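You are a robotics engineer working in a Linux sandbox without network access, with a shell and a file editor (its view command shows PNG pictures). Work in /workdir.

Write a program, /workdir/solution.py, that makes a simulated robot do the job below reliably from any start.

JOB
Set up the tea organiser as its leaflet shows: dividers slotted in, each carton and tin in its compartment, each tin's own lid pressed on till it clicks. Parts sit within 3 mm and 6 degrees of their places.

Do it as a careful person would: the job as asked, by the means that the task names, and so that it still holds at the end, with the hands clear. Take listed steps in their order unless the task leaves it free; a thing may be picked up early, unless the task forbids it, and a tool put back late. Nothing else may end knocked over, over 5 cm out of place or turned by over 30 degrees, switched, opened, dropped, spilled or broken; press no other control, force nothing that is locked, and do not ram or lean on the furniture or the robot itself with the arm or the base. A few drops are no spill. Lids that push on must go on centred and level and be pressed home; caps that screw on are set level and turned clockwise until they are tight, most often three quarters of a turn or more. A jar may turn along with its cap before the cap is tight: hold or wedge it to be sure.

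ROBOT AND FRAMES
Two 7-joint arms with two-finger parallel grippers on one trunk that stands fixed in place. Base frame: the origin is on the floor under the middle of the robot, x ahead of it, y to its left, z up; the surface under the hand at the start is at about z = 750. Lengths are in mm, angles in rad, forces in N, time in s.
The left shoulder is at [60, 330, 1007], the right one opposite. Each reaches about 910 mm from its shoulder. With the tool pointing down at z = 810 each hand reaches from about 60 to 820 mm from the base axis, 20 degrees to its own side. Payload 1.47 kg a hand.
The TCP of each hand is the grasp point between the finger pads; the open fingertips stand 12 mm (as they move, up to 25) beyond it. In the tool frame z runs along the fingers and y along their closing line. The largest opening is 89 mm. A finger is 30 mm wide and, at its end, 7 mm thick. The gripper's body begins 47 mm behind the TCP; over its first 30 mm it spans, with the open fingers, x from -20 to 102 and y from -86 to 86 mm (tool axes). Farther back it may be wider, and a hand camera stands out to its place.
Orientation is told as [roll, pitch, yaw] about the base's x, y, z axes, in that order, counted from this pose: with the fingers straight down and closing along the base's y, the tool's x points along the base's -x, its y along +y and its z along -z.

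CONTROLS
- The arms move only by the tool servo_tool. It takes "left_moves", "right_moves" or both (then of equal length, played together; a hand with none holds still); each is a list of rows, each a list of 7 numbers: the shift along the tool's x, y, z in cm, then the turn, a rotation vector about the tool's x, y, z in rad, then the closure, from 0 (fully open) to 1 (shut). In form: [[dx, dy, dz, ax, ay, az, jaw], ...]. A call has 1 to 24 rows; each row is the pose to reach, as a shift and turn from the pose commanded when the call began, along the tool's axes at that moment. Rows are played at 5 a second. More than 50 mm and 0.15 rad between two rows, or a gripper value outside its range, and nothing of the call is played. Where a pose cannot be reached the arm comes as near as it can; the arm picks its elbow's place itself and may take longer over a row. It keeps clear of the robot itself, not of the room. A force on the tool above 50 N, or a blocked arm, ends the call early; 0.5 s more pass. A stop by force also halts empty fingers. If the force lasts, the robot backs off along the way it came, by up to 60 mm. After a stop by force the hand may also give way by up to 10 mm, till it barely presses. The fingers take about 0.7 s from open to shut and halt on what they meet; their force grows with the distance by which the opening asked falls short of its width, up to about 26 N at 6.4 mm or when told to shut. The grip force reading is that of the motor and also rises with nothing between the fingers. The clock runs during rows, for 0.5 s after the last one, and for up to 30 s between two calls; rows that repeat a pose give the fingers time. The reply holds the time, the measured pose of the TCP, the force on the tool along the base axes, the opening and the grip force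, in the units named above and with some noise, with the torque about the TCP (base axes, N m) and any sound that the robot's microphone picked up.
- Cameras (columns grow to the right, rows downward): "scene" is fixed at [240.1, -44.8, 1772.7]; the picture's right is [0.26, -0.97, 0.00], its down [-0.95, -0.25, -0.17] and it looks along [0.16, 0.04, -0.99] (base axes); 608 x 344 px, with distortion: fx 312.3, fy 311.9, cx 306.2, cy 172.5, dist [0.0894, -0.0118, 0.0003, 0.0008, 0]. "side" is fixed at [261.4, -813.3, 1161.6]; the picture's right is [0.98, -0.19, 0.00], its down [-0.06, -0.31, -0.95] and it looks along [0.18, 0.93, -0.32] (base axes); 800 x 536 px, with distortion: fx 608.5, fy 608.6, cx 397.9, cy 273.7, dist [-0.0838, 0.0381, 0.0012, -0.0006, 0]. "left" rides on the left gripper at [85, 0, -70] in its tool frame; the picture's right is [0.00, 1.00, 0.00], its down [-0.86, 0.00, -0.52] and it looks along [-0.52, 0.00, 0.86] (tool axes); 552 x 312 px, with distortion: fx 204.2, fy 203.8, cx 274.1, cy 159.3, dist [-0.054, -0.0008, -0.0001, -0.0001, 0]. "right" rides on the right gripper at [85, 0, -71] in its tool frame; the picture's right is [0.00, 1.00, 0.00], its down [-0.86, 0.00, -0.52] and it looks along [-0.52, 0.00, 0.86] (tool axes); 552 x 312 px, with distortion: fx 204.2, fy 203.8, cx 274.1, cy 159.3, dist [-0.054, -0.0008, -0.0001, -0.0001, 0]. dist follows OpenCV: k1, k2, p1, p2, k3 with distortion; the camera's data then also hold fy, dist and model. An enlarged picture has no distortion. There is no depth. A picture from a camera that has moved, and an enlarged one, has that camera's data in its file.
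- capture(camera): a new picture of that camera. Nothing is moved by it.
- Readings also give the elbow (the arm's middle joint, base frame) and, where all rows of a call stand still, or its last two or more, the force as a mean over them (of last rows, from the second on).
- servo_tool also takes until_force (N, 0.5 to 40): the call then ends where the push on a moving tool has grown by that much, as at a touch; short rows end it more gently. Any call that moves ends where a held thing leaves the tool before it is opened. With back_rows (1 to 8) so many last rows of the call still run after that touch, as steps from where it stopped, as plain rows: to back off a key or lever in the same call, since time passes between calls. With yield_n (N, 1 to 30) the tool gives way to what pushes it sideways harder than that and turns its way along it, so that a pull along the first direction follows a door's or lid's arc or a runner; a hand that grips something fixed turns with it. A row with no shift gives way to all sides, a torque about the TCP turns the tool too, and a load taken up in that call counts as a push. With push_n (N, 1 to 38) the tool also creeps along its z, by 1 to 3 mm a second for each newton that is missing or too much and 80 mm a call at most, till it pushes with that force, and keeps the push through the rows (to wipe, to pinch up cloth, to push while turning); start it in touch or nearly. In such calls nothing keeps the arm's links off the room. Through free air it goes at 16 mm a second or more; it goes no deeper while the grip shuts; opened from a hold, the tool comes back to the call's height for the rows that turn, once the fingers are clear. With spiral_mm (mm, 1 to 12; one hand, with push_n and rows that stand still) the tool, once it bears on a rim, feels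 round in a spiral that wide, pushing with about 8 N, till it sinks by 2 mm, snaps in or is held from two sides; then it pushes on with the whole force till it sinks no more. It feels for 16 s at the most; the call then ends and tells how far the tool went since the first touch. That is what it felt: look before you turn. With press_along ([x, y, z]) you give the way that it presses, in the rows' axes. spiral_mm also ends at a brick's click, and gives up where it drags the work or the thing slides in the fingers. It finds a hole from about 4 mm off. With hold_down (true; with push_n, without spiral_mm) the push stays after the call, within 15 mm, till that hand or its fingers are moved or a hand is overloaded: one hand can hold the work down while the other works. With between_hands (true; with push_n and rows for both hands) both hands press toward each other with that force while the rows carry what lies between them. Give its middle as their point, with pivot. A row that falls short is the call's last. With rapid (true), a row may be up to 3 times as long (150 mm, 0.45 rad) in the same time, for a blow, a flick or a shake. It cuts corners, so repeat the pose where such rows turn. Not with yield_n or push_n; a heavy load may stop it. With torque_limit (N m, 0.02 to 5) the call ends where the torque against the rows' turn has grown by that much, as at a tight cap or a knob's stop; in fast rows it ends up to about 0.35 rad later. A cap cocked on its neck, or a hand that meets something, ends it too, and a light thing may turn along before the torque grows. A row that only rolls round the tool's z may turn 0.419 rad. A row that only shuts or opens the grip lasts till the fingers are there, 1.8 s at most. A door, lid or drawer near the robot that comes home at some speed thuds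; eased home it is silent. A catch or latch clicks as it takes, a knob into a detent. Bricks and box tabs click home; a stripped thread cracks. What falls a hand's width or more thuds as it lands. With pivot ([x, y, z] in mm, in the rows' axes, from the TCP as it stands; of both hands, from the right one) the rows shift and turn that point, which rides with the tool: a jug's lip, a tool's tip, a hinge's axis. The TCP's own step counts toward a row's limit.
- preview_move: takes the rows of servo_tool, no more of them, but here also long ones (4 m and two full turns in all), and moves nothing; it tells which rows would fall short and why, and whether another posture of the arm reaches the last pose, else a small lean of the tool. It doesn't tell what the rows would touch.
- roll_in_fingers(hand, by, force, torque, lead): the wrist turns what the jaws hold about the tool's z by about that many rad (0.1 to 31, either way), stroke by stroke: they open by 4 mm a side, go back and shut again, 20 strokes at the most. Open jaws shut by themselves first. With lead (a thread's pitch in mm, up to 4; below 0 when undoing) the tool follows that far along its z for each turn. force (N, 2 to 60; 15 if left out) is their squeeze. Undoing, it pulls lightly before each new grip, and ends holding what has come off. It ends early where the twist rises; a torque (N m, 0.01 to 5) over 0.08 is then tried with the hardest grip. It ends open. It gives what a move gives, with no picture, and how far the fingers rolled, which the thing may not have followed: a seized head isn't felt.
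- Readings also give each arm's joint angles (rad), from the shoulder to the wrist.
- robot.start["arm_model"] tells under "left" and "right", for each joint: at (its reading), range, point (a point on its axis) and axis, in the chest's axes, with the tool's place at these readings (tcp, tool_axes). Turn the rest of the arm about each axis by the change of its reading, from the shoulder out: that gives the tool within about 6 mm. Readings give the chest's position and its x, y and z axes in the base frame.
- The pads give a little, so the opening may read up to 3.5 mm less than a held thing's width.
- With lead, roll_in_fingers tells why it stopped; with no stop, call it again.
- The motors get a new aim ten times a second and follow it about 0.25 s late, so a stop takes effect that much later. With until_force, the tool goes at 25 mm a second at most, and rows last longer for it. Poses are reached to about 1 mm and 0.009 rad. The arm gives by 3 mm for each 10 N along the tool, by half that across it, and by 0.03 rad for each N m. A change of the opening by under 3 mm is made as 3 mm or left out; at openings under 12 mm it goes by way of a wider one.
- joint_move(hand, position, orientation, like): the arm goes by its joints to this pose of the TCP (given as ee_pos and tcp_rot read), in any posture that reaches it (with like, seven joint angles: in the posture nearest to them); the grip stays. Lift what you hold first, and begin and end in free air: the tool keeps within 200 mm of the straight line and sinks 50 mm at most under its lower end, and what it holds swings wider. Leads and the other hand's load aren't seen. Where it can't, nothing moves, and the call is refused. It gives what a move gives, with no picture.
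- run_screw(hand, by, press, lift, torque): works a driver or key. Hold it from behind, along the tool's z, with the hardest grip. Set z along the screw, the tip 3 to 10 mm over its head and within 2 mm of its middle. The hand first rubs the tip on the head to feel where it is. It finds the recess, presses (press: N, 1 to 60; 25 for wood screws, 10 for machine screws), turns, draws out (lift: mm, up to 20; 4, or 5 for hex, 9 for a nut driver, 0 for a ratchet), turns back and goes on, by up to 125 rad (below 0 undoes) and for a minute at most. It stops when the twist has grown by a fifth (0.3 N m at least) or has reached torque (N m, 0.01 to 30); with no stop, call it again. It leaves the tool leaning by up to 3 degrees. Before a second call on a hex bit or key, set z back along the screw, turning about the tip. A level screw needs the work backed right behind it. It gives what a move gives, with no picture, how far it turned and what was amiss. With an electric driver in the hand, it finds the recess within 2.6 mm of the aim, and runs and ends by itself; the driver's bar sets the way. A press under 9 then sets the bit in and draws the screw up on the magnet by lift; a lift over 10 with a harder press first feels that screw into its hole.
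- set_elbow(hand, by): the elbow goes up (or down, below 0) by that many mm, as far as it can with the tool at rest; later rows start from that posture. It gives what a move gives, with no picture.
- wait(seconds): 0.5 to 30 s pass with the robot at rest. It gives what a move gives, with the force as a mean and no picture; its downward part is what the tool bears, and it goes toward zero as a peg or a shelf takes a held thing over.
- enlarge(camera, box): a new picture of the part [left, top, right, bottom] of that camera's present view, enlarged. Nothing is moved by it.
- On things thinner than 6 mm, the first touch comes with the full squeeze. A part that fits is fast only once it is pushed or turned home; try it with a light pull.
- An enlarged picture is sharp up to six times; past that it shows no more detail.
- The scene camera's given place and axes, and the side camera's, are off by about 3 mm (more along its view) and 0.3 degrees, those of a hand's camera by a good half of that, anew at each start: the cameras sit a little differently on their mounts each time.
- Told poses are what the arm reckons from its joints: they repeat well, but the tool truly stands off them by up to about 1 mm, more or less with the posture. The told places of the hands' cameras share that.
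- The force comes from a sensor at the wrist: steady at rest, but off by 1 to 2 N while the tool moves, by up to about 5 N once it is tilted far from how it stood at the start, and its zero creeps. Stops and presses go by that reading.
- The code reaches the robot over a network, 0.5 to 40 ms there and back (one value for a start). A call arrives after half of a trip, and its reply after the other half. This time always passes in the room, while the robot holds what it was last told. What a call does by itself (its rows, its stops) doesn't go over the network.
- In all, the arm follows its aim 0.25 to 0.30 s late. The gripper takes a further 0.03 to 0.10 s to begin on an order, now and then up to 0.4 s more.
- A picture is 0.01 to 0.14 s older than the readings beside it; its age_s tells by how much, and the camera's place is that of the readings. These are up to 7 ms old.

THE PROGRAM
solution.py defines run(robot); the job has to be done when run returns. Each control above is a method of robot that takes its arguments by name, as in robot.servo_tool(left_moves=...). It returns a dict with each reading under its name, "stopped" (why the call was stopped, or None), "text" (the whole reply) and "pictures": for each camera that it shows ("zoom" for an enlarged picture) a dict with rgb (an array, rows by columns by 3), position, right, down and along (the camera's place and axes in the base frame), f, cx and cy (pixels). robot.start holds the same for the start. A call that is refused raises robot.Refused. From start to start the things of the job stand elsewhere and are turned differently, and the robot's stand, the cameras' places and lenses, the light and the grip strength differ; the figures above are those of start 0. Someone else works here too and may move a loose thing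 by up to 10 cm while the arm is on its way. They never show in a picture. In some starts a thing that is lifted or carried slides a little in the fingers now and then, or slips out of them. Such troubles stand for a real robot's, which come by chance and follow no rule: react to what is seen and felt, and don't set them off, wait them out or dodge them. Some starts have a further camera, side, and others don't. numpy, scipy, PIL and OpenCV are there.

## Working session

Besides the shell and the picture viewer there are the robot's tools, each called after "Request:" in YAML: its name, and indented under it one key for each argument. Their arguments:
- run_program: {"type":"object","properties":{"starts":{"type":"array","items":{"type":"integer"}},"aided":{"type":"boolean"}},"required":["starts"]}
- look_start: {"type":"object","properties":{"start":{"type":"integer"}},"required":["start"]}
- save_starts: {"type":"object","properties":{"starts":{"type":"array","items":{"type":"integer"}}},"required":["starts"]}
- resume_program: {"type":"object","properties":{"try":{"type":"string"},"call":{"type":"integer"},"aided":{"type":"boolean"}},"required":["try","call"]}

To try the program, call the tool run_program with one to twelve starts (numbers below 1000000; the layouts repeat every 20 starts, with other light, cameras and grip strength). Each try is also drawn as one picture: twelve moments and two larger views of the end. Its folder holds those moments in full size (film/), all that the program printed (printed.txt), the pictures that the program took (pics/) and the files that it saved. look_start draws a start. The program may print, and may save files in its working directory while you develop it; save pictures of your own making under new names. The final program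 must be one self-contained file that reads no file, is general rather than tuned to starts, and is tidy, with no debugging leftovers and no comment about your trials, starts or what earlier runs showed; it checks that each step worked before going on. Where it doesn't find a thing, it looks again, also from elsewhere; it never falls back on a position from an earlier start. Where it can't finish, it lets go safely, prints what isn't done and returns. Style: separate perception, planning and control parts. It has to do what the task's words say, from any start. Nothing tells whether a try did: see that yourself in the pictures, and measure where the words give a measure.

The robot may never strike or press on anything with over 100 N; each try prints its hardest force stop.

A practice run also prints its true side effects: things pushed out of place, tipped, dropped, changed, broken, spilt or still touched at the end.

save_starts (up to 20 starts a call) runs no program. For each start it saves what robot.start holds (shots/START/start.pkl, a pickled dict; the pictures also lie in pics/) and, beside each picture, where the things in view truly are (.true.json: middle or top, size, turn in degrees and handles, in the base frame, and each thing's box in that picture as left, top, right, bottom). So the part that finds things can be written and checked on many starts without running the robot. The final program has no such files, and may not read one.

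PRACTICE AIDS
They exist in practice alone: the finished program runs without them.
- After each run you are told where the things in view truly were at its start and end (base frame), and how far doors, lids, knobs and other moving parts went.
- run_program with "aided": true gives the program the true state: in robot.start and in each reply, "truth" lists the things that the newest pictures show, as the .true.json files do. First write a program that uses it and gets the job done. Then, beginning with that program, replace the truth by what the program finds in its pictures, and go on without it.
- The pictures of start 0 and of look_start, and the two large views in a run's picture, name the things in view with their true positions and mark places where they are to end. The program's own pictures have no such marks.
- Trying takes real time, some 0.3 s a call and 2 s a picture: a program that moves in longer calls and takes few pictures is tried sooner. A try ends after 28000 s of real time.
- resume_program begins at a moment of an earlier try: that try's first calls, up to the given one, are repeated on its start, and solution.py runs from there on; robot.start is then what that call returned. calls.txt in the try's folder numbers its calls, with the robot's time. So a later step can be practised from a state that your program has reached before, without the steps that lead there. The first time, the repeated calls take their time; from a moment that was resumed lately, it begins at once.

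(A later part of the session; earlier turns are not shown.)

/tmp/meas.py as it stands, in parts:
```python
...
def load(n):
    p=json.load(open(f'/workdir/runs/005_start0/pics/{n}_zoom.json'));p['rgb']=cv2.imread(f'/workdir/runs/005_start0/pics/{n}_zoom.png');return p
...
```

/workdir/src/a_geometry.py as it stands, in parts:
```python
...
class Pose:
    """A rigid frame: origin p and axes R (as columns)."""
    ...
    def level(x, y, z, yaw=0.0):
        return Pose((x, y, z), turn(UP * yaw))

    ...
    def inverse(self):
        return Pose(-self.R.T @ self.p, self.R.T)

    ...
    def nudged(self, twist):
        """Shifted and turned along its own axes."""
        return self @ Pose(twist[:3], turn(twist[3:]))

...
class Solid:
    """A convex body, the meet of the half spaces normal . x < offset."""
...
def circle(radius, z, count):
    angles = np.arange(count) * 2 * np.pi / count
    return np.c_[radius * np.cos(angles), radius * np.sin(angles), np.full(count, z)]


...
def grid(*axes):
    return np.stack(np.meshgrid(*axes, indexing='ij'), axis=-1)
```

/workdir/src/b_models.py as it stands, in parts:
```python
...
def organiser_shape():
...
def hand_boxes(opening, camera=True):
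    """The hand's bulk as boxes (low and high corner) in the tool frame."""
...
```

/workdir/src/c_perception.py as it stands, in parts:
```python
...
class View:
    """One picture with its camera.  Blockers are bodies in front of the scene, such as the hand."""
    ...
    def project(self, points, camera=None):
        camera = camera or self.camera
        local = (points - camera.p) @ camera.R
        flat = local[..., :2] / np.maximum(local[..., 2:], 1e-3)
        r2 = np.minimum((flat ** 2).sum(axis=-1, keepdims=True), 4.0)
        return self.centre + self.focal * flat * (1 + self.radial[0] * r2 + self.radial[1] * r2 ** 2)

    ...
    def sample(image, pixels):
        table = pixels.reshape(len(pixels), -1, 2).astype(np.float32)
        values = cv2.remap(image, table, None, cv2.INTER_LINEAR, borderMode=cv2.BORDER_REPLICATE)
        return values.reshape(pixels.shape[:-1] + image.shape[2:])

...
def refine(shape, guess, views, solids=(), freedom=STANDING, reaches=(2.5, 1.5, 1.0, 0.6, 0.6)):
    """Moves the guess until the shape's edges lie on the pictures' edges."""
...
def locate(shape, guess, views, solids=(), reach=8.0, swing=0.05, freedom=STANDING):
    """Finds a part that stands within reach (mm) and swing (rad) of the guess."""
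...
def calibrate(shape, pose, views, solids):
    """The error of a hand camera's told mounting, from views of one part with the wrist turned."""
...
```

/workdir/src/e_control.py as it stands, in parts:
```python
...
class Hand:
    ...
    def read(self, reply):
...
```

```bash
cd /workdir && cat src/d_planning.py src/e_control.py tools/x_collect.py tools/build.py
```

```text
from c_perception import *
# ======================================================================================
# Planning
# ======================================================================================


class Arm:
    """What an arm can reach with its elbow up and its tool pointing down."""
    SPIN_LIMIT = 2.75

    def __init__(self, side):
        self.side, self.shoulder = side, np.array([60.0, 330.0 * side])

    def bearing(self, point):
        return np.arctan2(*(point[:2] - self.shoulder)[::-1])

    def spin(self, pose):
        """The angle of the last joint."""
        return wrap(self.side * (pose.yaw - self.bearing(pose.p)) - np.pi)

    def pose_at(self, point, spin):
        return tool_pose(*point, self.bearing(point) + self.side * (spin + np.pi))

    def posture(self, pose):
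        return [float(-self.side * self.bearing(pose.p)), 0.0, 0.0, 2.0, 0.0, 1.2, float(self.spin(pose))]

    def route(self, start, goal, height):
        """Up to the height, across while the wrist turns the way that it can, and down."""
        ends = [np.array([*pose.p[:2], max(height, pose.p[2])]) for pose in (start, goal)]
        spins = self.spin(start), self.spin(goal)
        count = int(max(np.linalg.norm(ends[1] - ends[0]) / 40, abs(spins[1] - spins[0]) / 0.13)) + 1
        across = [self.pose_at(point, spin)
                  for point, spin in zip(np.linspace(*ends, count + 1), np.linspace(*spins, count + 1))]
        return [start.at_height(ends[0][2]), *across[1:-1], goal.at_height(ends[1][2]), goal]
from d_planning import *
# ======================================================================================
# Control
# ======================================================================================

ROW_SHIFT, ROW_TURN, MAX_ROWS = 42.0, 0.14, 24


class Hand:
    """One arm with its gripper and camera."""

    def __init__(self, robot, name):
        self.robot, self.name = robot, name
        self.arm = Arm(1 if name == 'left' else -1)
        self.read(robot.start)
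        self.aim = self.pose                       # the commanded pose, which the rows count from
        self.opening = min(FULL_OPENING, self.width + 0.3)
        self.correction = np.zeros(6)
        self.start_view = View(robot.start['pictures'][name])
        self.mount = self.pose.inverse() @ self.start_view.told
        self.table_tone = None

    def read(self, reply):
        def value(key):
            return np.array(reply[f'{self.name}_{key}'], float)

        self.reply = reply
        self.pose = Pose(value('ee_pos'), Rotation.from_euler('xyz', value('tcp_rot')).as_matrix()
                         @ POINTING_DOWN)
        self.width, self.joints = float(value('grip_width')), value('joint angles')
        self.force, self.moment = value('contact_force'), value('moment')

    def follow(self, poses, rest=0, step=ROW_SHIFT, **options):
        """Goes through the poses in straight lines.  Returns why it was stopped, or None."""
        waypoints, last = [], self.aim
        for pose in poses:
            twist = last.twist_to(pose)
            count = int(max(np.linalg.norm(twist[:3]) / step, np.linalg.norm(twist[3:]) / ROW_TURN)) + 1
            waypoints += [last.nudged(twist * k / count) for k in range(1, count + 1)]
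            last = pose
        waypoints += [last] * rest
        closure = float(np.clip(1 - self.opening / FULL_OPENING, 0, 1))
        while waypoints:
            batch, waypoints = waypoints[:MAX_ROWS], waypoints[MAX_ROWS:]
            rows = [[*map(float, self.aim.twist_to(pose) * [0.1, 0.1, 0.1, 1, 1, 1]), closure]
                    for pose in batch]
            self.read(self.robot.servo_tool(**{f'{self.name}_moves': rows}, **options))
            if self.reply['stopped']:
                self.aim = self.pose
                return self.reply['stopped']
            self.aim = batch[-1]
        return None

    def set_opening(self, opening):
        self.opening = float(np.clip(opening, 0, FULL_OPENING))
        return self.follow([self.aim], rest=1)

    def swing_to(self, pose):
        """Goes to the pose by the joints, ending with the elbow up."""
        angles = Rotation.from_matrix(pose.R @ POINTING_DOWN).as_euler('xyz')
        self.read(self.robot.joint_move(hand=self.name, position=pose.p.tolist(),
                                        orientation=angles.tolist(), like=self.arm.posture(pose)))
        self.aim = self.pose

    def look(self, points=None):
        """A picture from the hand's camera; with points, enlarged around them."""
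        if points is None:
            picture = self.robot.capture(camera=self.name)['pictures'][self.name]
        else:
            box = frame_around(self.start_view, self.start_view.project(points, self.pose @ self.mount))
            picture = self.robot.enlarge(camera=self.name, box=box)['pictures']['zoom']
        fingers = [Solid.box(*box).placed(self.pose, 1.0) for box in hand_boxes(self.width, camera=False)]
        view = View(picture, self.correction, fingers, self.table_tone)
        view.tool = view.told @ self.mount.inverse()
        return view
import pickle
np.set_printoptions(precision=3,suppress=True,linewidth=200)
LOG=[]
def keep(tag,v,h=None):
    v.rgb=v.rgb.astype(np.uint8);d=dict(v.__dict__);v.rgb=v.rgb.astype(np.float32)
    d['told']=(v.told.p,v.told.R);d.pop('camera');d['_cache']={};d['blockers']=[(b.normals,b.offsets) for b in v.blockers]
    if 'tool' in d:d['tool']=(v.tool.p,v.tool.R)
    d.update(tag=tag,hand=h and h.name,joints=h and h.joints);LOG.append(d)
def run(robot):
    T=robot.start['truth'];th=lambda n:[t for t in T if t['name']==n][0]
    L,R=Hand(robot,'left'),Hand(robot,'right')
    for h in (L,R): h.swing_to(h.arm.pose_at(np.array([340,470*h.arm.side,1060.]),-2.4))
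    sv=View(robot.start['pictures']['scene'])
    pts=grid(*WORK_AREA.T,[TABLE]).reshape(-1,3)*1.0
    pts=grid([210,760],[-360,330],[TABLE+30]).reshape(-1,3)
    keep('scene',View(robot.enlarge(camera='scene',box=frame_around(sv,sv.project(pts)))['pictures']['zoom']))
    o=np.array(th('tea organiser')['centre']);O=Pose.level(o[0],o[1],TABLE,np.radians(th('tea organiser')['yaw']))
    def go(h,p): 
        r=h.follow(h.arm.route(h.aim,p,900),rest=1)
        if r: print(r)
    for h in (R,L):
        s=h.arm.side
        go(h,tool_pose(275,110*s,1060,0));keep('near',h.look(),h)
        for spin in (-2.35,-0.8,0.8,2.35):
            go(h,h.arm.pose_at(np.array([o[0],o[1],925]),spin));keep('cal',h.look(O@rectangle(106,73,RIM)),h)
        go(h,tool_pose(470,270*s,1060,-s*np.pi/2));keep('side',h.look(),h);print(h.joints)
        if s<0:
            for n,z,spins in (('red tea tin',816,(-2,0,2)),('green tin lid',760,(-2,0,2))):
                c=th(n)['centre']
                for sp in spins:
                    h.follow(h.arm.route(h.aim,h.arm.pose_at(np.array([c[0],c[1],895 if z>800 else 860]),sp),900),rest=1)
                    keep(n,h.look(np.array([c[0],c[1],0])+np.vstack([circle(34,z,8),circle(30,750,8)])),h)
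            if 'extra' in EXTRA and abs(o[0]-472)<1:
                go(h,tool_pose(o[0],o[1],900,-1.57));base=h.aim
                for k in range(14):
                    h.follow([Pose(base.p,turn(UP*0.0015*k)@base.R)],rest=1);keep('yaw',h.look(O@rectangle(106,73,RIM)),h);print(k,h.joints,h.pose.p,h.pose.yaw)
                for k in range(14):
                    h.follow([base.shifted([0.2*k,0,0])],rest=1);keep('x',h.look(O@rectangle(106,73,RIM)),h);print(k,h.joints,h.pose.p,h.pose.yaw)
                sd=View(robot.start['pictures']['side'])
                go(h,tool_pose(400,-300,1100,-1.57-0.26));h.set_opening(52)
                keep('fingers',View(robot.enlarge(camera='side',box=frame_around(sd,sd.project(h.pose@grid([0],[-75,75],[-80,30]).reshape(-1,3))))['pictures']['zoom']),h);LOG[-1]['tool']=(h.pose.p,h.pose.R)
                go(h,tool_pose(400,-300,1100,-3.14-0.26))
                keep('fingers',View(robot.enlarge(camera='side',box=frame_around(sd,sd.project(h.pose@grid([-50,120],[0],[-150,30]).reshape(-1,3))))['pictures']['zoom']),h);LOG[-1]['tool']=(h.pose.p,h.pose.R)
                h.set_opening(89)
                for n,z in (('red tea tin',800),('green tin lid',755)):
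                    keep('profile',View(robot.enlarge(camera='side',box=frame_around(sd,sd.project(np.array([[*th(n)['centre'][:2],z]]))))['pictures']['zoom']))
        go(h,h.arm.pose_at(np.array([340,470*s,1060.]),h.arm.spin(h.aim)))
    pickle.dump((LOG,T),open('log.pkl','wb'))
EXTRA='extra'
import sys,re,glob
# build.py [extra files...]: concatenates src/[a-f]_*.py (+ extras) into solution.py
out=[]
for f in sorted(glob.glob('/workdir/src/[a-f]_*.py'))+sys.argv[1:]:
    s=re.sub(r'^from [a-f]_\w+ import \*\n','',open(f).read(),flags=re.M)
    out.append(s.strip('\n'))
open('/workdir/solution.py','w').write('\n\n\n'.join(out)+'\n')
```

```bash
cd /workdir && cat runs/007_start0/printed.txt | cut -c1-200 | head -40; cat tools/data.py tools/mont.py; ls runs/007_start0/pics | head -80 | tr '\n' ' '; python3 - <<'E'
import pickle
L,T=pickle.load(open('runs/007_start0/log.pkl','rb'))
for t in T: print(t)
print([ (i,d['tag'],d['hand'],d['rgb'].shape) for i,d in enumerate(L)][:30])
E
```

```text
[ 0.229 -0.218 -0.073  2.005 -0.017  1.361  1.728]
0 [ 0.501  0.215  0.154  1.981 -0.047  0.949 -0.897] [469.4 -22.7 898.2] -1.5669900000283337
1 [ 0.501  0.215  0.154  1.981 -0.047  0.949 -0.897] [469.4 -22.7 898.2] -1.5669900000283337
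2 [ 0.501  0.215  0.154  1.981 -0.047  0.949 -0.897] [469.4 -22.7 898.2] -1.5669900000283337
3 [ 0.499  0.215  0.155  1.983 -0.047  0.949 -0.906] [469.4 -22.7 898.2] -1.5589900000283337
4 [ 0.499  0.215  0.155  1.983 -0.047  0.949 -0.906] [469.4 -22.7 898.2] -1.5589900000283337
5 [ 0.499  0.215  0.155  1.983 -0.047  0.949 -0.906] [469.4 -22.7 898.2] -1.5589900000283337
6 [ 0.499  0.215  0.155  1.983 -0.047  0.949 -0.906] [469.4 -22.7 898.2] -1.5589900000283337
7 [ 0.499  0.215  0.155  1.983 -0.047  0.949 -0.906] [469.4 -22.7 898.2] -1.5589900000283337
8 [ 0.499  0.215  0.155  1.983 -0.047  0.949 -0.906] [469.4 -22.7 898.2] -1.5589900000283337
9 [ 0.499  0.215  0.155  1.983 -0.047  0.949 -0.915] [469.4 -22.7 898.2] -1.5499900000283338
10 [ 0.499  0.215  0.155  1.983 -0.047  0.949 -0.915] [469.4 -22.7 898.2] -1.5499900000283338
11 [ 0.499  0.215  0.155  1.983 -0.047  0.949 -0.915] [469.4 -22.7 898.2] -1.5499900000283338
12 [ 0.499  0.215  0.155  1.983 -0.047  0.949 -0.915] [469.4 -22.7 898.2] -1.5499900000283338
13 [ 0.499  0.215  0.155  1.983 -0.047  0.949 -0.915] [469.4 -22.7 898.2] -1.5499900000283338
0 [ 0.499  0.215  0.155  1.981 -0.047  0.949 -0.901] [469.4 -22.7 898.2] -1.5619900000283335
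1 [ 0.499  0.215  0.155  1.981 -0.047  0.949 -0.901] [469.4 -22.7 898.2] -1.5619900000283335
2 [ 0.499  0.215  0.155  1.981 -0.047  0.949 -0.901] [469.4 -22.7 898.2] -1.5619900000283335
3 [ 0.499  0.218  0.155  1.977 -0.047  0.951 -0.902] [470.6 -22.6 898.2] -1.5619900000283335
4 [ 0.499  0.218  0.155  1.977 -0.047  0.951 -0.902] [470.6 -22.6 898.2] -1.5619900000283335
5 [ 0.499  0.218  0.155  1.977 -0.047  0.951 -0.902] [470.6 -22.6 898.2] -1.5619900000283335
6 [ 0.499  0.218  0.155  1.977 -0.047  0.951 -0.902] [470.6 -22.6 898.2] -1.5619900000283335
7 [ 0.497  0.22   0.154  1.976 -0.047  0.951 -0.904] [471.5 -23.1 898.2] -1.5619900000283335
8 [ 0.497  0.22   0.154  1.976 -0.047  0.951 -0.904] [471.5 -23.  898.3] -1.5619900000283335
9 [ 0.497  0.22   0.154  1.976 -0.047  0.951 -0.904] [471.5 -23.  898.2] -1.5619900000283335
10 [ 0.497  0.22   0.154  1.976 -0.047  0.951 -0.904] [471.5 -23.  898.2] -1.5619900000283335
11 [ 0.497  0.22   0.154  1.976 -0.047  0.951 -0.904] [471.5 -23.  898.2] -1.5619900000283335
12 [ 0.497  0.223  0.154  1.972 -0.047  0.953 -0.904] [472.5 -22.8 898.3] -1.5619900000283335
13 [ 0.497  0.223  0.154  1.972 -0.047  0.953 -0.904] [472.4 -22.8 898.3] -1.5619900000283335
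[ 0.367 -0.229 -0.194  2.011 -0.045  1.353  1.758]
import pickle, json, glob, numpy as np
def truth(i):
    th={}
    for f in glob.glob(f'/workdir/shots/{i}/pics/*.true.json'):
        for t in json.load(open(f))['things']: th[(t['name'],tuple(t['centre']))]=t
    return list(th.values())
def start(i): return pickle.load(open(f'/workdir/shots/{i}/start.pkl','rb'))
def one(T,n): return [t for t in T if t['name']==n][0]
import sys, cv2, numpy as np
# usage: mont.py out cols scale files...
out,cols,sc=sys.argv[1],int(sys.argv[2]),float(sys.argv[3])
ims=[cv2.imread(f) for f in sys.argv[4:]]
ims=[cv2.resize(i,None,fx=sc,fy=sc,interpolation=cv2.INTER_CUBIC if sc>1 else cv2.INTER_AREA) for i in ims]
H=max(i.shape[0] for i in ims);W=max(i.shape[1] for i in ims)
rows=(len(ims)+cols-1)//cols
M=np.zeros((rows*H,cols*W,3),np.uint8)
for k,i in enumerate(ims):
    r,c=divmod(k,cols); M[r*H:r*H+i.shape[0],c*W:c*W+i.shape[1]]=i
    cv2.putText(M,sys.argv[4+k].split('/')[-1][:-4],(c*W+4,r*H+14),0,0.45,(0,255,255),1)
cv2.imwrite(out,M)
000_left.json 000_left.png 000_right.json 000_right.png 000_scene.json 000_scene.png 000_side.json 000_side.png 003_zoom.json 003_zoom.png 006_right.json 006_right.png 008_zoom.json 008_zoom.png 011_zoom.json 011_zoom.png 013_zoom.json 013_zoom.png 016_zoom.json 016_zoom.png 018_right.json 018_right.png 022_zoom.json 022_zoom.png 025_zoom.json 025_zoom.png 027_zoom.json 027_zoom.png 031_zoom.json 031_zoom.png 034_zoom.json 034_zoom.png 036_zoom.json 036_zoom.png 041_zoom.json 041_zoom.png 043_zoom.json 043_zoom.png 045_zoom.json 045_zoom.png 048_zoom.json 048_zoom.png 050_zoom.json 050_zoom.png 052_zoom.json 052_zoom.png 054_zoom.json 054_zoom.png 056_zoom.json 056_zoom.png 059_zoom.json 059_zoom.png 061_zoom.json 061_zoom.png 063_zoom.json 063_zoom.png 065_zoom.json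 065_zoom.png 067_zoom.json 067_zoom.png 070_zoom.json 070_zoom.png 072_zoom.json 072_zoom.png 074_zoom.json 074_zoom.png 076_zoom.json 076_zoom.png 078_zoom.json 078_zoom.png 081_zoom.json 081_zoom.png 083_zoom.json 083_zoom.png 085_zoom.json 085_zoom.png 087_zoom.json 087_zoom.png 089_zoom.json 089_zoom.png {'name': 'tea organiser', 'centre': [472.0, -23.0, 771.0], 'size': [206.0, 141.0, 42.0], 'yaw': -98.0, 'tilt': 0, 'foot_top_z': [750.0, 792.0]}
{'name': 'long divider', 'centre': [348.0, -39.0, 772.0], 'size': [196.0, 5.0, 36.0], 'yaw': -89.0, 'tilt': 0, 'foot_top_z': [754.0, 790.0]}
{'name': 'short divider', 'centre': [278.0, -40.0, 772.0], 'size': [131.0, 5.0, 36.0], 'yaw': -89.0, 'tilt': 0, 'foot_top_z': [754.0, 790.0]}
{'name': 'short divider', 'centre': [313.0, -39.0, 772.0], 'size': [131.0, 5.0, 36.0], 'yaw': -89.0, 'tilt': 0, 'foot_top_z': [754.0, 790.0]}
{'name': 'red tea tin', 'centre': [396.0, -194.0, 783.0], 'size': [52.0, 52.0, 66.0], 'yaw': -86.0, 'tilt': 0, 'foot_top_z': [750.0, 816.0]}
{'name': 'green tea tin', 'centre': [315.0, -190.0, 783.0], 'size': [52.0, 52.0, 66.0], 'yaw': -168.0, 'tilt': 0, 'foot_top_z': [750.0, 816.0]}
{'name': 'blue tea tin', 'centre': [541.0, -197.0, 783.0], 'size': [52.0, 52.0, 66.0], 'yaw': -113.0, 'tilt': 0, 'foot_top_z': [750.0, 816.0]}
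{'name': 'sugar carton', 'centre': [502.0, 164.0, 794.0], 'size': [52.0, 52.0, 88.0], 'yaw': -9.0, 'tilt': 0, 'foot_top_z': [750.0, 838.0]}
{'name': 'stirrer carton', 'centre': [625.0, 188.0, 806.0], 'size': [52.0, 52.0, 112.0], 'yaw': 51.0, 'tilt': 0, 'foot_top_z': [750.0, 862.0]}
{'name': 'sweetener carton', 'centre': [382.0, 199.0, 784.0], 'size': [52.0, 52.0, 68.0], 'yaw': 140.0, 'tilt': 0, 'foot_top_z': [750.0, 818.0]}
{'name': 'red tin lid', 'centre': [647.0, 96.0, 755.0], 'size': [55.0, 55.0, 10.0], 'yaw': 58.0, 'tilt': 0, 'foot_top_z': [750.0, 760.0]}
{'name': 'green tin lid', 'centre': [636.0, -85.0, 755.0], 'size': [55.0, 55.0, 10.0], 'yaw': -6.0, 'tilt': 0, 'foot_top_z': [750.0, 760.0]}
{'name': 'blue tin lid', 'centre': [650.0, -4.0, 755.0], 'size': [55.0, 55.0, 10.0], 'yaw': 99.0, 'tilt': 0, 'foot_top_z': [750.0, 760.0]}
{'name': 'large paper cup', 'centre': [343.0, 340.0, 796.0], 'size': [80.0, 80.0, 92.0], 'yaw': -43.0, 'tilt': 180, 'foot_top_z': [750.0, 842.0]}
{'name': 'medium paper cup', 'centre': [503.0, 315.0, 789.0], 'size': [72.0, 72.0, 78.0], 'yaw': -70.0, 'tilt': 0, 'foot_top_z': [750.0, 828.0]}
{'name': 'small paper cup', 'centre': [610.0, 290.0, 780.0], 'size': [63.0, 63.0, 60.0], 'yaw': 98.0, 'tilt': 180, 'foot_top_z': [750.0, 810.0]}
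[(0, 'scene', None, (346, 608, 3)), (1, 'near', 'right', (312, 552, 3)), (2, 'cal', 'right', (315, 552, 3)), (3, 'cal', 'right', (315, 552, 3)), (4, 'cal', 'right', (315, 552, 3)), (5, 'cal', 'right', (315, 552, 3)), (6, 'side', 'right', (312, 552, 3)), (7, 'red tea tin', 'right', (315, 552, 3)), (8, 'red tea tin', 'right', (315, 552, 3)), (9, 'red tea tin', 'right', (315, 552, 3)), (10, 'green tin lid', 'right', (315, 552, 3)), (11, 'green tin lid', 'right', (315, 552, 3)), (12, 'green tin lid', 'right', (315, 552, 3)), (13, 'yaw', 'right', (315, 552, 3)), (14, 'yaw', 'right', (315, 552, 3)), (15, 'yaw', 'right', (315, 552, 3)), (16, 'yaw', 'right', (315, 552, 3)), (17, 'yaw', 'right', (315, 552, 3)), (18, 'yaw', 'right', (315, 552, 3)), (19, 'yaw', 'right', (315, 552, 3)), (20, 'yaw', 'right', (315, 552, 3)), (21, 'yaw', 'right', (315, 552, 3)), (22, 'yaw', 'right', (315, 552, 3)), (23, 'yaw', 'right', (315, 552, 3)), (24, 'yaw', 'right', (315, 552, 3)), (25, 'yaw', 'right', (315, 552, 3)), (26, 'yaw', 'right', (315, 552, 3)), (27, 'x', 'right', (315, 552, 3)), (28, 'x', 'right', (315, 552, 3)), (29, 'x', 'right', (315, 552, 3))]
```

```bash
cd /workdir && mkdir -p /tmp/v && cat > tools/logs.py <<'E'
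import sys,pickle,numpy as np,cv2
sys.path.insert(0,'/workdir/src')
from c_perception import *
np.set_printoptions(precision=3,suppress=True,linewidth=200)
def load(path):
    L,T=pickle.load(open(path,'rb'));V=[]
    for d in L:
        v=View.__new__(View);v.__dict__.update(d);v._cache={}
        v.told=Pose(*d['told']);v.camera=v.told;v.rgb=d['rgb'].astype(np.float32)
        v.blockers=[Solid(*b) for b in d['blockers']]
        if 'tool' in d:v.tool=Pose(*d['tool'])
        V.append(v)
    return V,T
def tpose(t): return Pose.level(*t['centre'][:2],t['foot_top_z'][0],np.radians(t['yaw']))
def th(T,n): return [t for t in T if t['name']==n][0]
def img(v,sc=1):
    im=np.ascontiguousarray(v.rgb.astype(np.uint8)[...,::-1])
    return cv2.resize(im,None,fx=sc,fy=sc,interpolation=cv2.INTER_CUBIC) if sc!=1 else im
def dots(im,px,sc=1,col=(0,255,255),r=1):
    for p in px.reshape(-1,2):
        if np.all(np.abs(p)<1e4): cv2.circle(im,tuple(np.round(((p+0.5)*sc-0.5)*16).astype(int)),int(r*16),col,-1,cv2.LINE_AA,4)
def mont(ims,cols,out='/tmp/v/m.png'):
    H=max(i.shape[0] for i in ims);W=max(i.shape[1] for i in ims);rows=(len(ims)+cols-1)//cols
    M=np.zeros((rows*H,cols*W,3),np.uint8)
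    for k,i in enumerate(ims):
        r,c=divmod(k,cols);M[r*H:r*H+i.shape[0],c*W:c*W+i.shape[1]]=i
    cv2.imwrite(out,M)
E
python3 - <<'E'
import sys;sys.path.insert(0,'/workdir/tools')
from logs import *
V,T=load('runs/007_start0/log.pkl')
print([(i,v.tag) for i,v in enumerate(V)][40:])
mont([img(V[i]) for i in (0,1,6,2,3,4,7,8,10,11,45,50)],3)
E
```

```text
[(40, 'x'), (41, 'fingers'), (42, 'fingers'), (43, 'profile'), (44, 'profile'), (45, 'near'), (46, 'cal'), (47, 'cal'), (48, 'cal'), (49, 'cal'), (50, 'side')]
```

View /tmp/v/m.png

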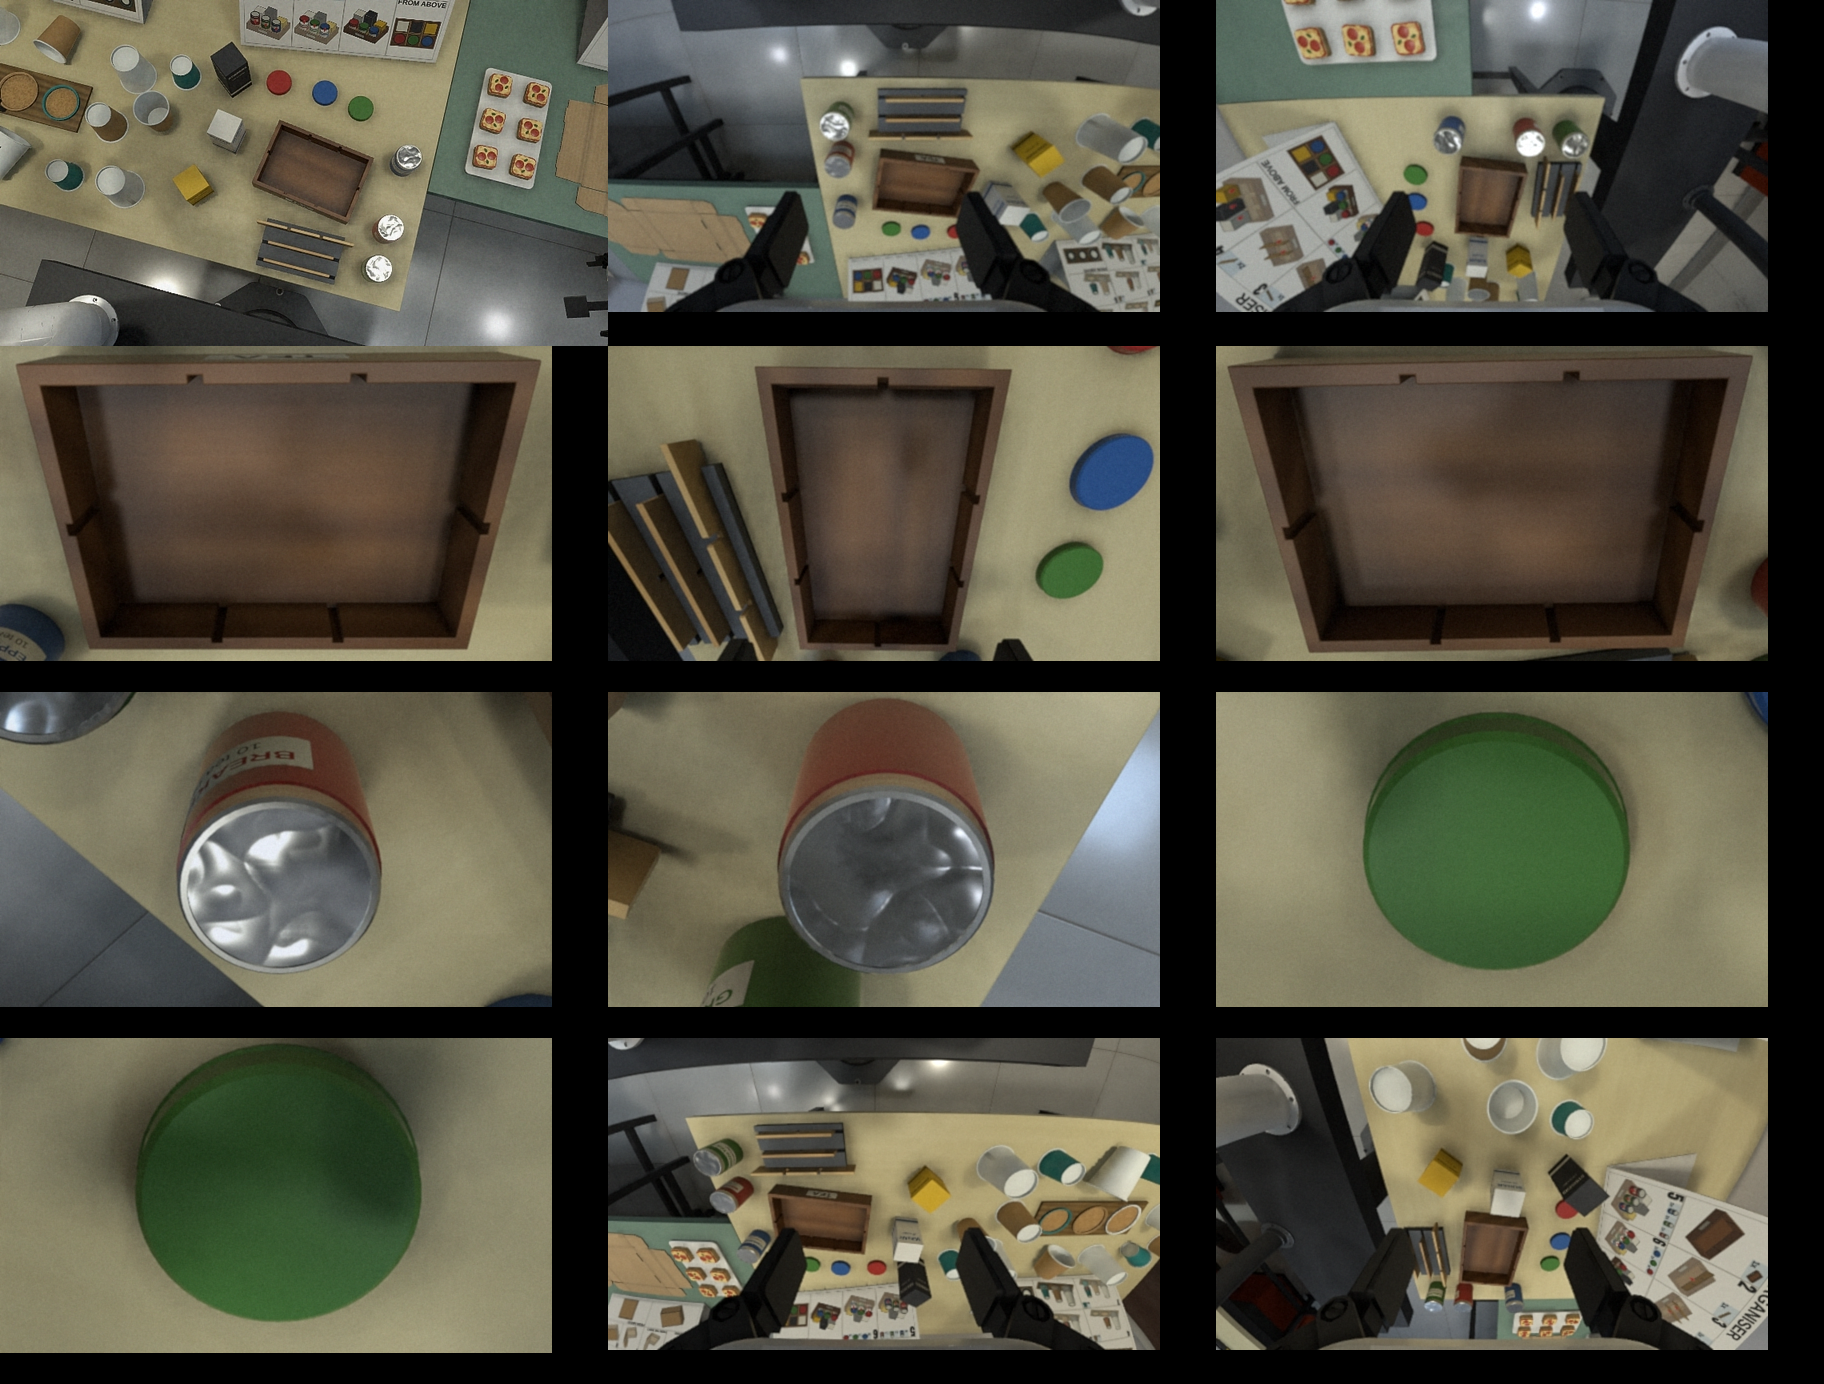

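```bash
cd /workdir && python3 - <<'E'
import sys,time;sys.path.insert(0,'/workdir/tools')
from logs import *
sh=organiser_shape()
for s in (0,7):
    V,T=load(f'runs/007_start{s}/log.pkl')
    O=tpose(th(T,'tea organiser'));print(O.p,np.degrees(O.yaw))
    for h in ('right','left'):
        vs=[v for v in V if v.tag=='cal' and v.hand==h]
        for v in vs:
            f=locate(sh,O,[v]);print('  pre',f.pose.p,np.degrees(f.pose.yaw).round(2),round(f.support,2),f.count)
        t=time.time();c,f=calibrate(sh,O,vs,[]);print(h,c[:3],np.degrees(c[3:]),f.pose.p,np.degrees(f.pose.yaw),f.support,time.time()-t)
        for v in vs:
            f=locate(sh,O,[v]);print('  post',f.pose.p,np.degrees(f.pose.yaw).round(2),round(f.support,2),f.count)
        if s==0 and h=='right':
            for v in V:
                if v.tag in('yaw','x'):
                    v.camera=v.told.nudged(c);f=refine(sh,f.pose,[v]);print(v.tag,v.tool.p,round(v.tool.yaw,4),'|',f.pose.p,round(f.pose.yaw,4))
E
```

```text
[472. -23. 750.] -98.00000000000001
  pre [472.952 -22.471 747.712] -97.8 0.83 349
  pre [472.154 -22.924 747.59 ] -97.83 0.98 310
  pre [472.132 -22.478 747.747] -97.8 0.9 343
  pre [472.457 -22.424 747.528] -97.82 1.0 310
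right [ 0.358  1.287 -2.097] [ 0.09  -0.069 -0.057] [472.48  -22.542 749.989] -97.78805211000206 0.9390708301599391 0.6608045101165771
  post [472.634 -22.407 749.985] -97.79 0.82 349
  post [472.236 -22.582 749.834] -97.82 0.98 310
  post [472.466 -22.515 750.034] -97.78 0.9 344
  post [472.403 -22.75  749.786] -97.81 1.0 310
yaw [469.407 -23.56  898.021] -1.567 | [472.396 -22.496 749.658] -1.7071
yaw [469.307 -23.56  898.021] -1.567 | [472.309 -22.489 749.665] -1.707
yaw [469.407 -23.56  898.021] -1.567 | [472.397 -22.488 749.678] -1.7071
yaw [469.443 -23.636 898.102] -1.5584 | [472.398 -22.487 749.757] -1.7071
yaw [469.459 -23.635 898.102] -1.5583 | [472.426 -22.507 749.773] -1.7071
yaw [469.459 -23.635 898.102] -1.5583 | [472.426 -22.512 749.761] -1.7073
yaw [469.459 -23.635 898.102] -1.5583 | [472.439 -22.512 749.736] -1.7072
yaw [469.455 -23.635 898.102] -1.5583 | [472.424 -22.514 749.748] -1.7071
yaw [469.459 -23.635 898.102] -1.5583 | [472.421 -22.508 749.769] -1.7071
yaw [469.419 -23.615 898.197] -1.5495 | [472.401 -22.463 749.832] -1.7073
yaw [469.319 -23.515 898.197] -1.5495 | [472.321 -22.396 749.827] -1.7071
yaw [469.319 -23.615 898.197] -1.5495 | [472.324 -22.474 749.85 ] -1.7071
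yaw [469.319 -23.515 898.197] -1.5495 | [472.314 -22.378 749.838] -1.7071
yaw [469.417 -23.615 898.197] -1.5496 | [472.408 -22.46  749.874] -1.7071
x [469.3   -23.737 898.298] -1.5623 | [472.238 -22.624 749.94 ] -1.7072
x [469.304 -23.737 898.298] -1.5622 | [472.225 -22.618 749.956] -1.7073
x [469.304 -23.737 898.298] -1.5622 | [472.225 -22.635 749.949] -1.7073
x [470.534 -23.55  898.014] -1.5621 | [472.524 -22.713 749.694] -1.7069
x [470.544 -23.55  898.014] -1.562 | [472.557 -22.734 749.66 ] -1.7069
x [470.546 -23.55  898.014] -1.562 | [472.576 -22.729 749.681] -1.7067
x [470.544 -23.545 898.008] -1.562 | [472.574 -22.725 749.653] -1.7068
x [471.57  -23.95  898.014] -1.5625 | [472.528 -22.537 749.722] -1.7072
x [471.494 -23.95  898.114] -1.5623 | [472.469 -22.567 749.753] -1.7072
x [471.493 -23.95  898.114] -1.5624 | [472.486 -22.58  749.759] -1.7071
x [471.494 -23.95  898.014] -1.5623 | [472.5   -22.573 749.69 ] -1.7071
x [471.493 -23.95  898.114] -1.5624 | [472.493 -22.57  749.777] -1.7071
x [472.28  -23.65  898.214] -1.5624 | [472.292 -22.568 749.907] -1.7069
x [472.291 -23.65  898.214] -1.5624 | [472.357 -22.581 749.876] -1.7071
  pre [469.968 -24.874 747.999] -98.02 0.93 349
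  pre [472.117 -24.981 748.   ] -97.98 0.99 310
  pre [471.867 -23.203 747.717] -97.92 0.87 349
  pre [470.045 -23.046 748.181] -97.98 0.98 310
left [ 0.835  2.914 -1.093] [ 0.213  0.006 -0.018] [471.054 -24.043 749.988] -97.95244339028767 0.9522003034901366 0.477524995803833
  post [470.978 -23.961 750.038] -97.99 0.92 353
  post [471.195 -23.956 749.984] -97.97 0.99 310
  post [470.887 -24.128 749.775] -97.9 0.85 349
  post [470.972 -24.069 750.167] -97.96 0.98 308
[536. -36. 750.] -98.00000000000001
  pre [535.126 -36.939 747.159] -98.44 0.97 349
  pre [533.861 -34.495 747.059] -98.46 0.99 310
  pre [536.132 -33.226 747.084] -98.39 0.95 349
  pre [536.942 -35.671 747.351] -98.43 0.99 310
right [ 0.826  1.811 -2.374] [0.049 0.201 0.1  ] [535.571 -35.077 749.992] -98.43646716938997 0.9719271623672231 0.47318410873413086
  post [535.69  -35.195 749.98 ] -98.46 0.91 349
  post [535.544 -35.004 749.848] -98.45 0.99 310
  post [535.556 -34.962 749.909] -98.4 0.94 349
  post [535.282 -35.155 750.133] -98.42 0.99 310
  pre [532.102 -35.165 750.223] -98.59 0.89 353
  pre [535.12  -37.725 749.881] -98.55 0.98 308
  pre [537.703 -34.463 749.796] -98.48 0.87 353
  pre [534.212 -31.82  749.812] -98.59 0.99 307
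left [-0.05   2.697  1.527] [0.043 0.011 0.013] [534.868 -34.806 749.995] -98.54739896943109 0.9341408024224073 0.48549318313598633
  post [535.001 -34.767 750.231] -98.6 0.9 353
  post [534.774 -34.823 749.889] -98.56 0.98 308
  post [534.811 -34.888 749.817] -98.49 0.86 353
  post [534.578 -34.719 749.825] -98.6 0.99 307
```

```bash
cd /workdir && python3 - <<'E'
import sys,time;sys.path.insert(0,'/workdir/tools')
from logs import *
V,T=load(f'runs/007_start0/log.pkl')
ims=[]
for i in (41,42):
    v=V[i];im=img(v)
    for lo,hi in hand_boxes(52):
        c=grid([lo[0],hi[0]],[lo[1],hi[1]],[lo[2],hi[2]]).reshape(-1,3)
        px=v.project(v.tool@c)
        for a in range(8):
            for b in (1,2,4):
                if a&b==0: cv2.line(im,tuple(px[a].round().astype(int)),tuple(px[a|b].round().astype(int)),(0,255,255),1)
    ims.append(im)
mont(ims+[img(V[43]),img(V[44])],2)
E
```

```text
(no output)
```

View /tmp/v/m.png

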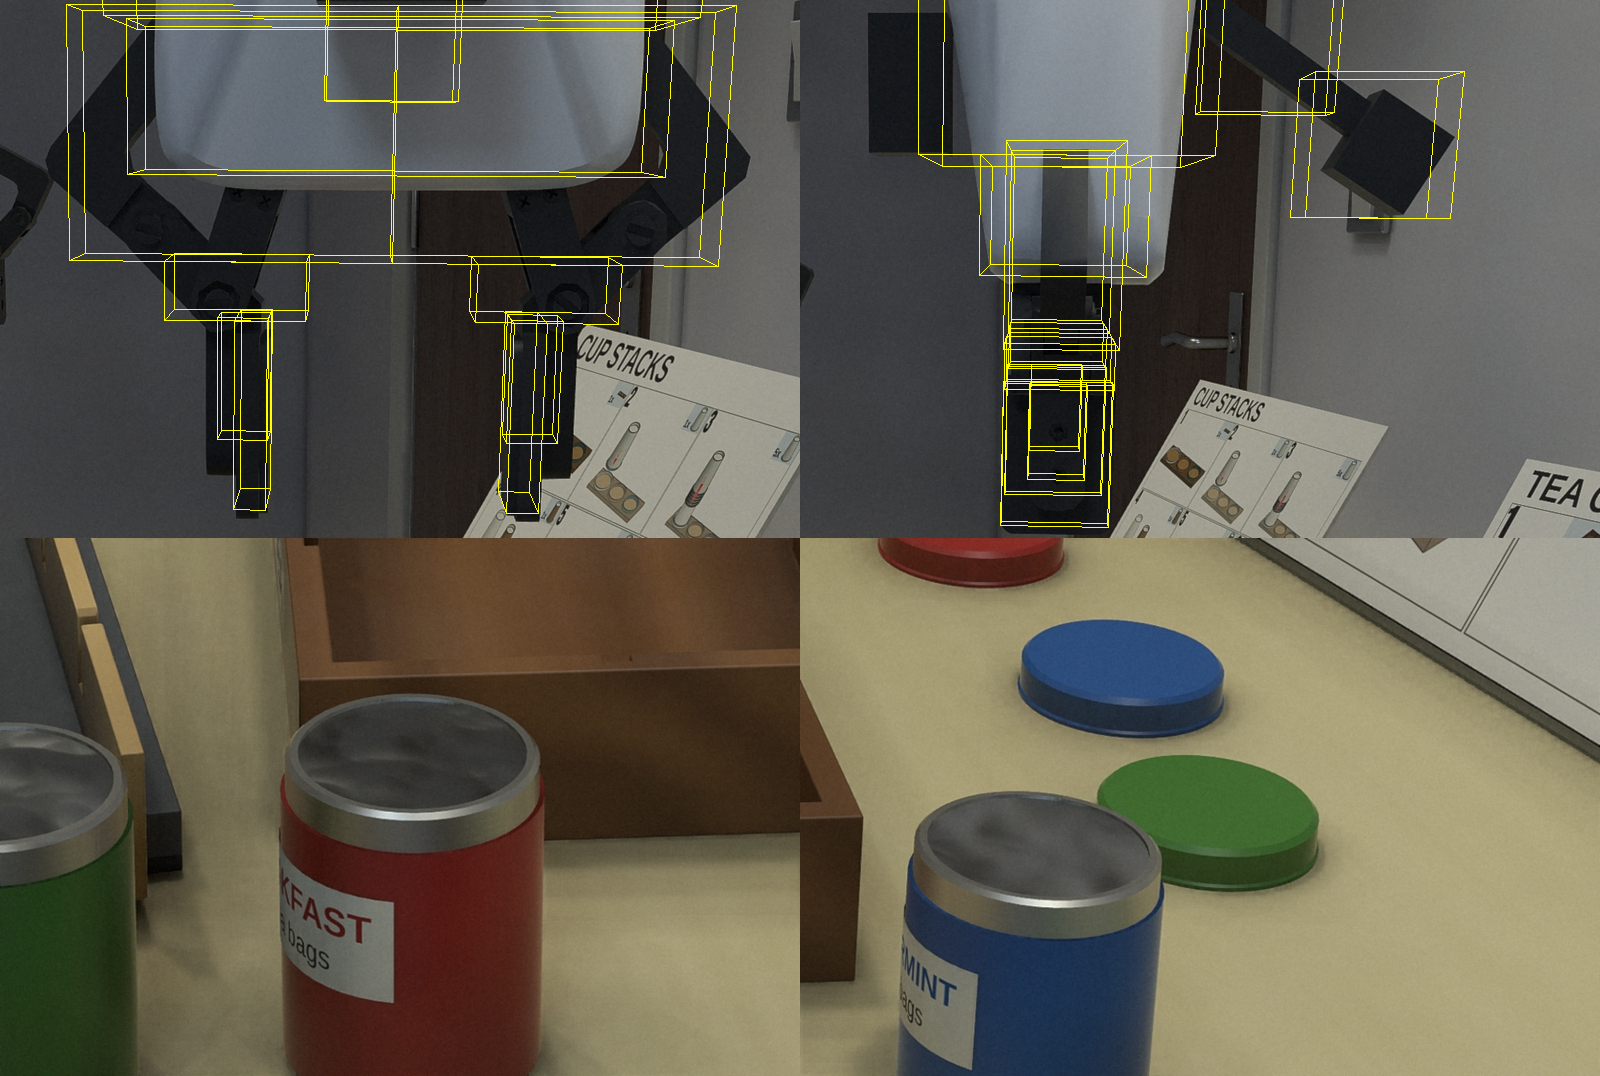

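```bash
cd /workdir && python3 - <<'E'
import sys,time;sys.path.insert(0,'/workdir/tools')
from logs import *
V,T=load(f'runs/007_start0/log.pkl')
ims=[]
for i,ax in ((41,1),(42,0)):
    v=V[i]
    # rectify onto the tool's plane
    a=np.arange(-90,90,0.2) if ax==1 else np.arange(-60,120,0.2)
    z=np.arange(-110,35,0.2)
    P=np.zeros((len(z),len(a),3));P[...,ax]=a[None];P[...,2]=z[:,None]
    im=v.sample(v.rgb,v.project(v.tool@P));im=(255*np.clip(im/110,0,1)**0.8).astype(np.uint8)[...,::-1].copy()
    for k in range(-120,121,10):
        x=int((k-a[0])/0.2);y=int((k-z[0])/0.2)
        for yy in range(0,len(z),50): 
            if 0<=x<len(a): cv2.circle(im,(x,yy),1,(0,255,255),-1)
        cv2.putText(im,str(k),(x-10,12),0,0.35,(0,0,255),1);cv2.putText(im,str(k),(2,y+4),0,0.35,(0,0,255),1)
    ims.append(im);print(v.tool.inverse()@v.camera.p)
mont(ims,2)
import json
print(open('runs/007_start0/pics/000_right.json').read()[:900])
print(open('runs/007_start0/pics/045_zoom.json').read()[:900])
E
sed -n 40,47p runs/007_start0/calls.txt | cut -c1-300
```

```text
[-531.967   -6.918  -58.45 ]
[ -6.013 531.697 -62.271]
{"position": [323.9, -216.3, 1146.6], "right": [-0.0027, 1.0, -0.0001], "down": [0.8546, 0.0024, 0.5192], "along": [0.5192, 0.0014, -0.8546], "f": 204.2, "cx": 274.1, "cy": 159.3, "fy": 203.8, "dist": [-0.054, -0.0008, -0.0001, -0.0001, 0], "model": "radial", "age_s": 0.038}
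{"position": [468.7, 62.5, 968.0], "right": [1.0, 0.0045, 0.0021], "down": [0.0027, -0.8527, 0.5224], "along": [0.0042, -0.5224, -0.8527], "f": 254.9, "cx": 241.4, "cy": 228.6, "age_s": 0.025}
40 69.5 s servo_tool
41 69.5 s enlarge
42 70.5 s servo_tool
43 70.6 s enlarge
44 71.5 s servo_tool
45 71.6 s enlarge
46 72.6 s servo_tool
47 72.6 s enlarge
```

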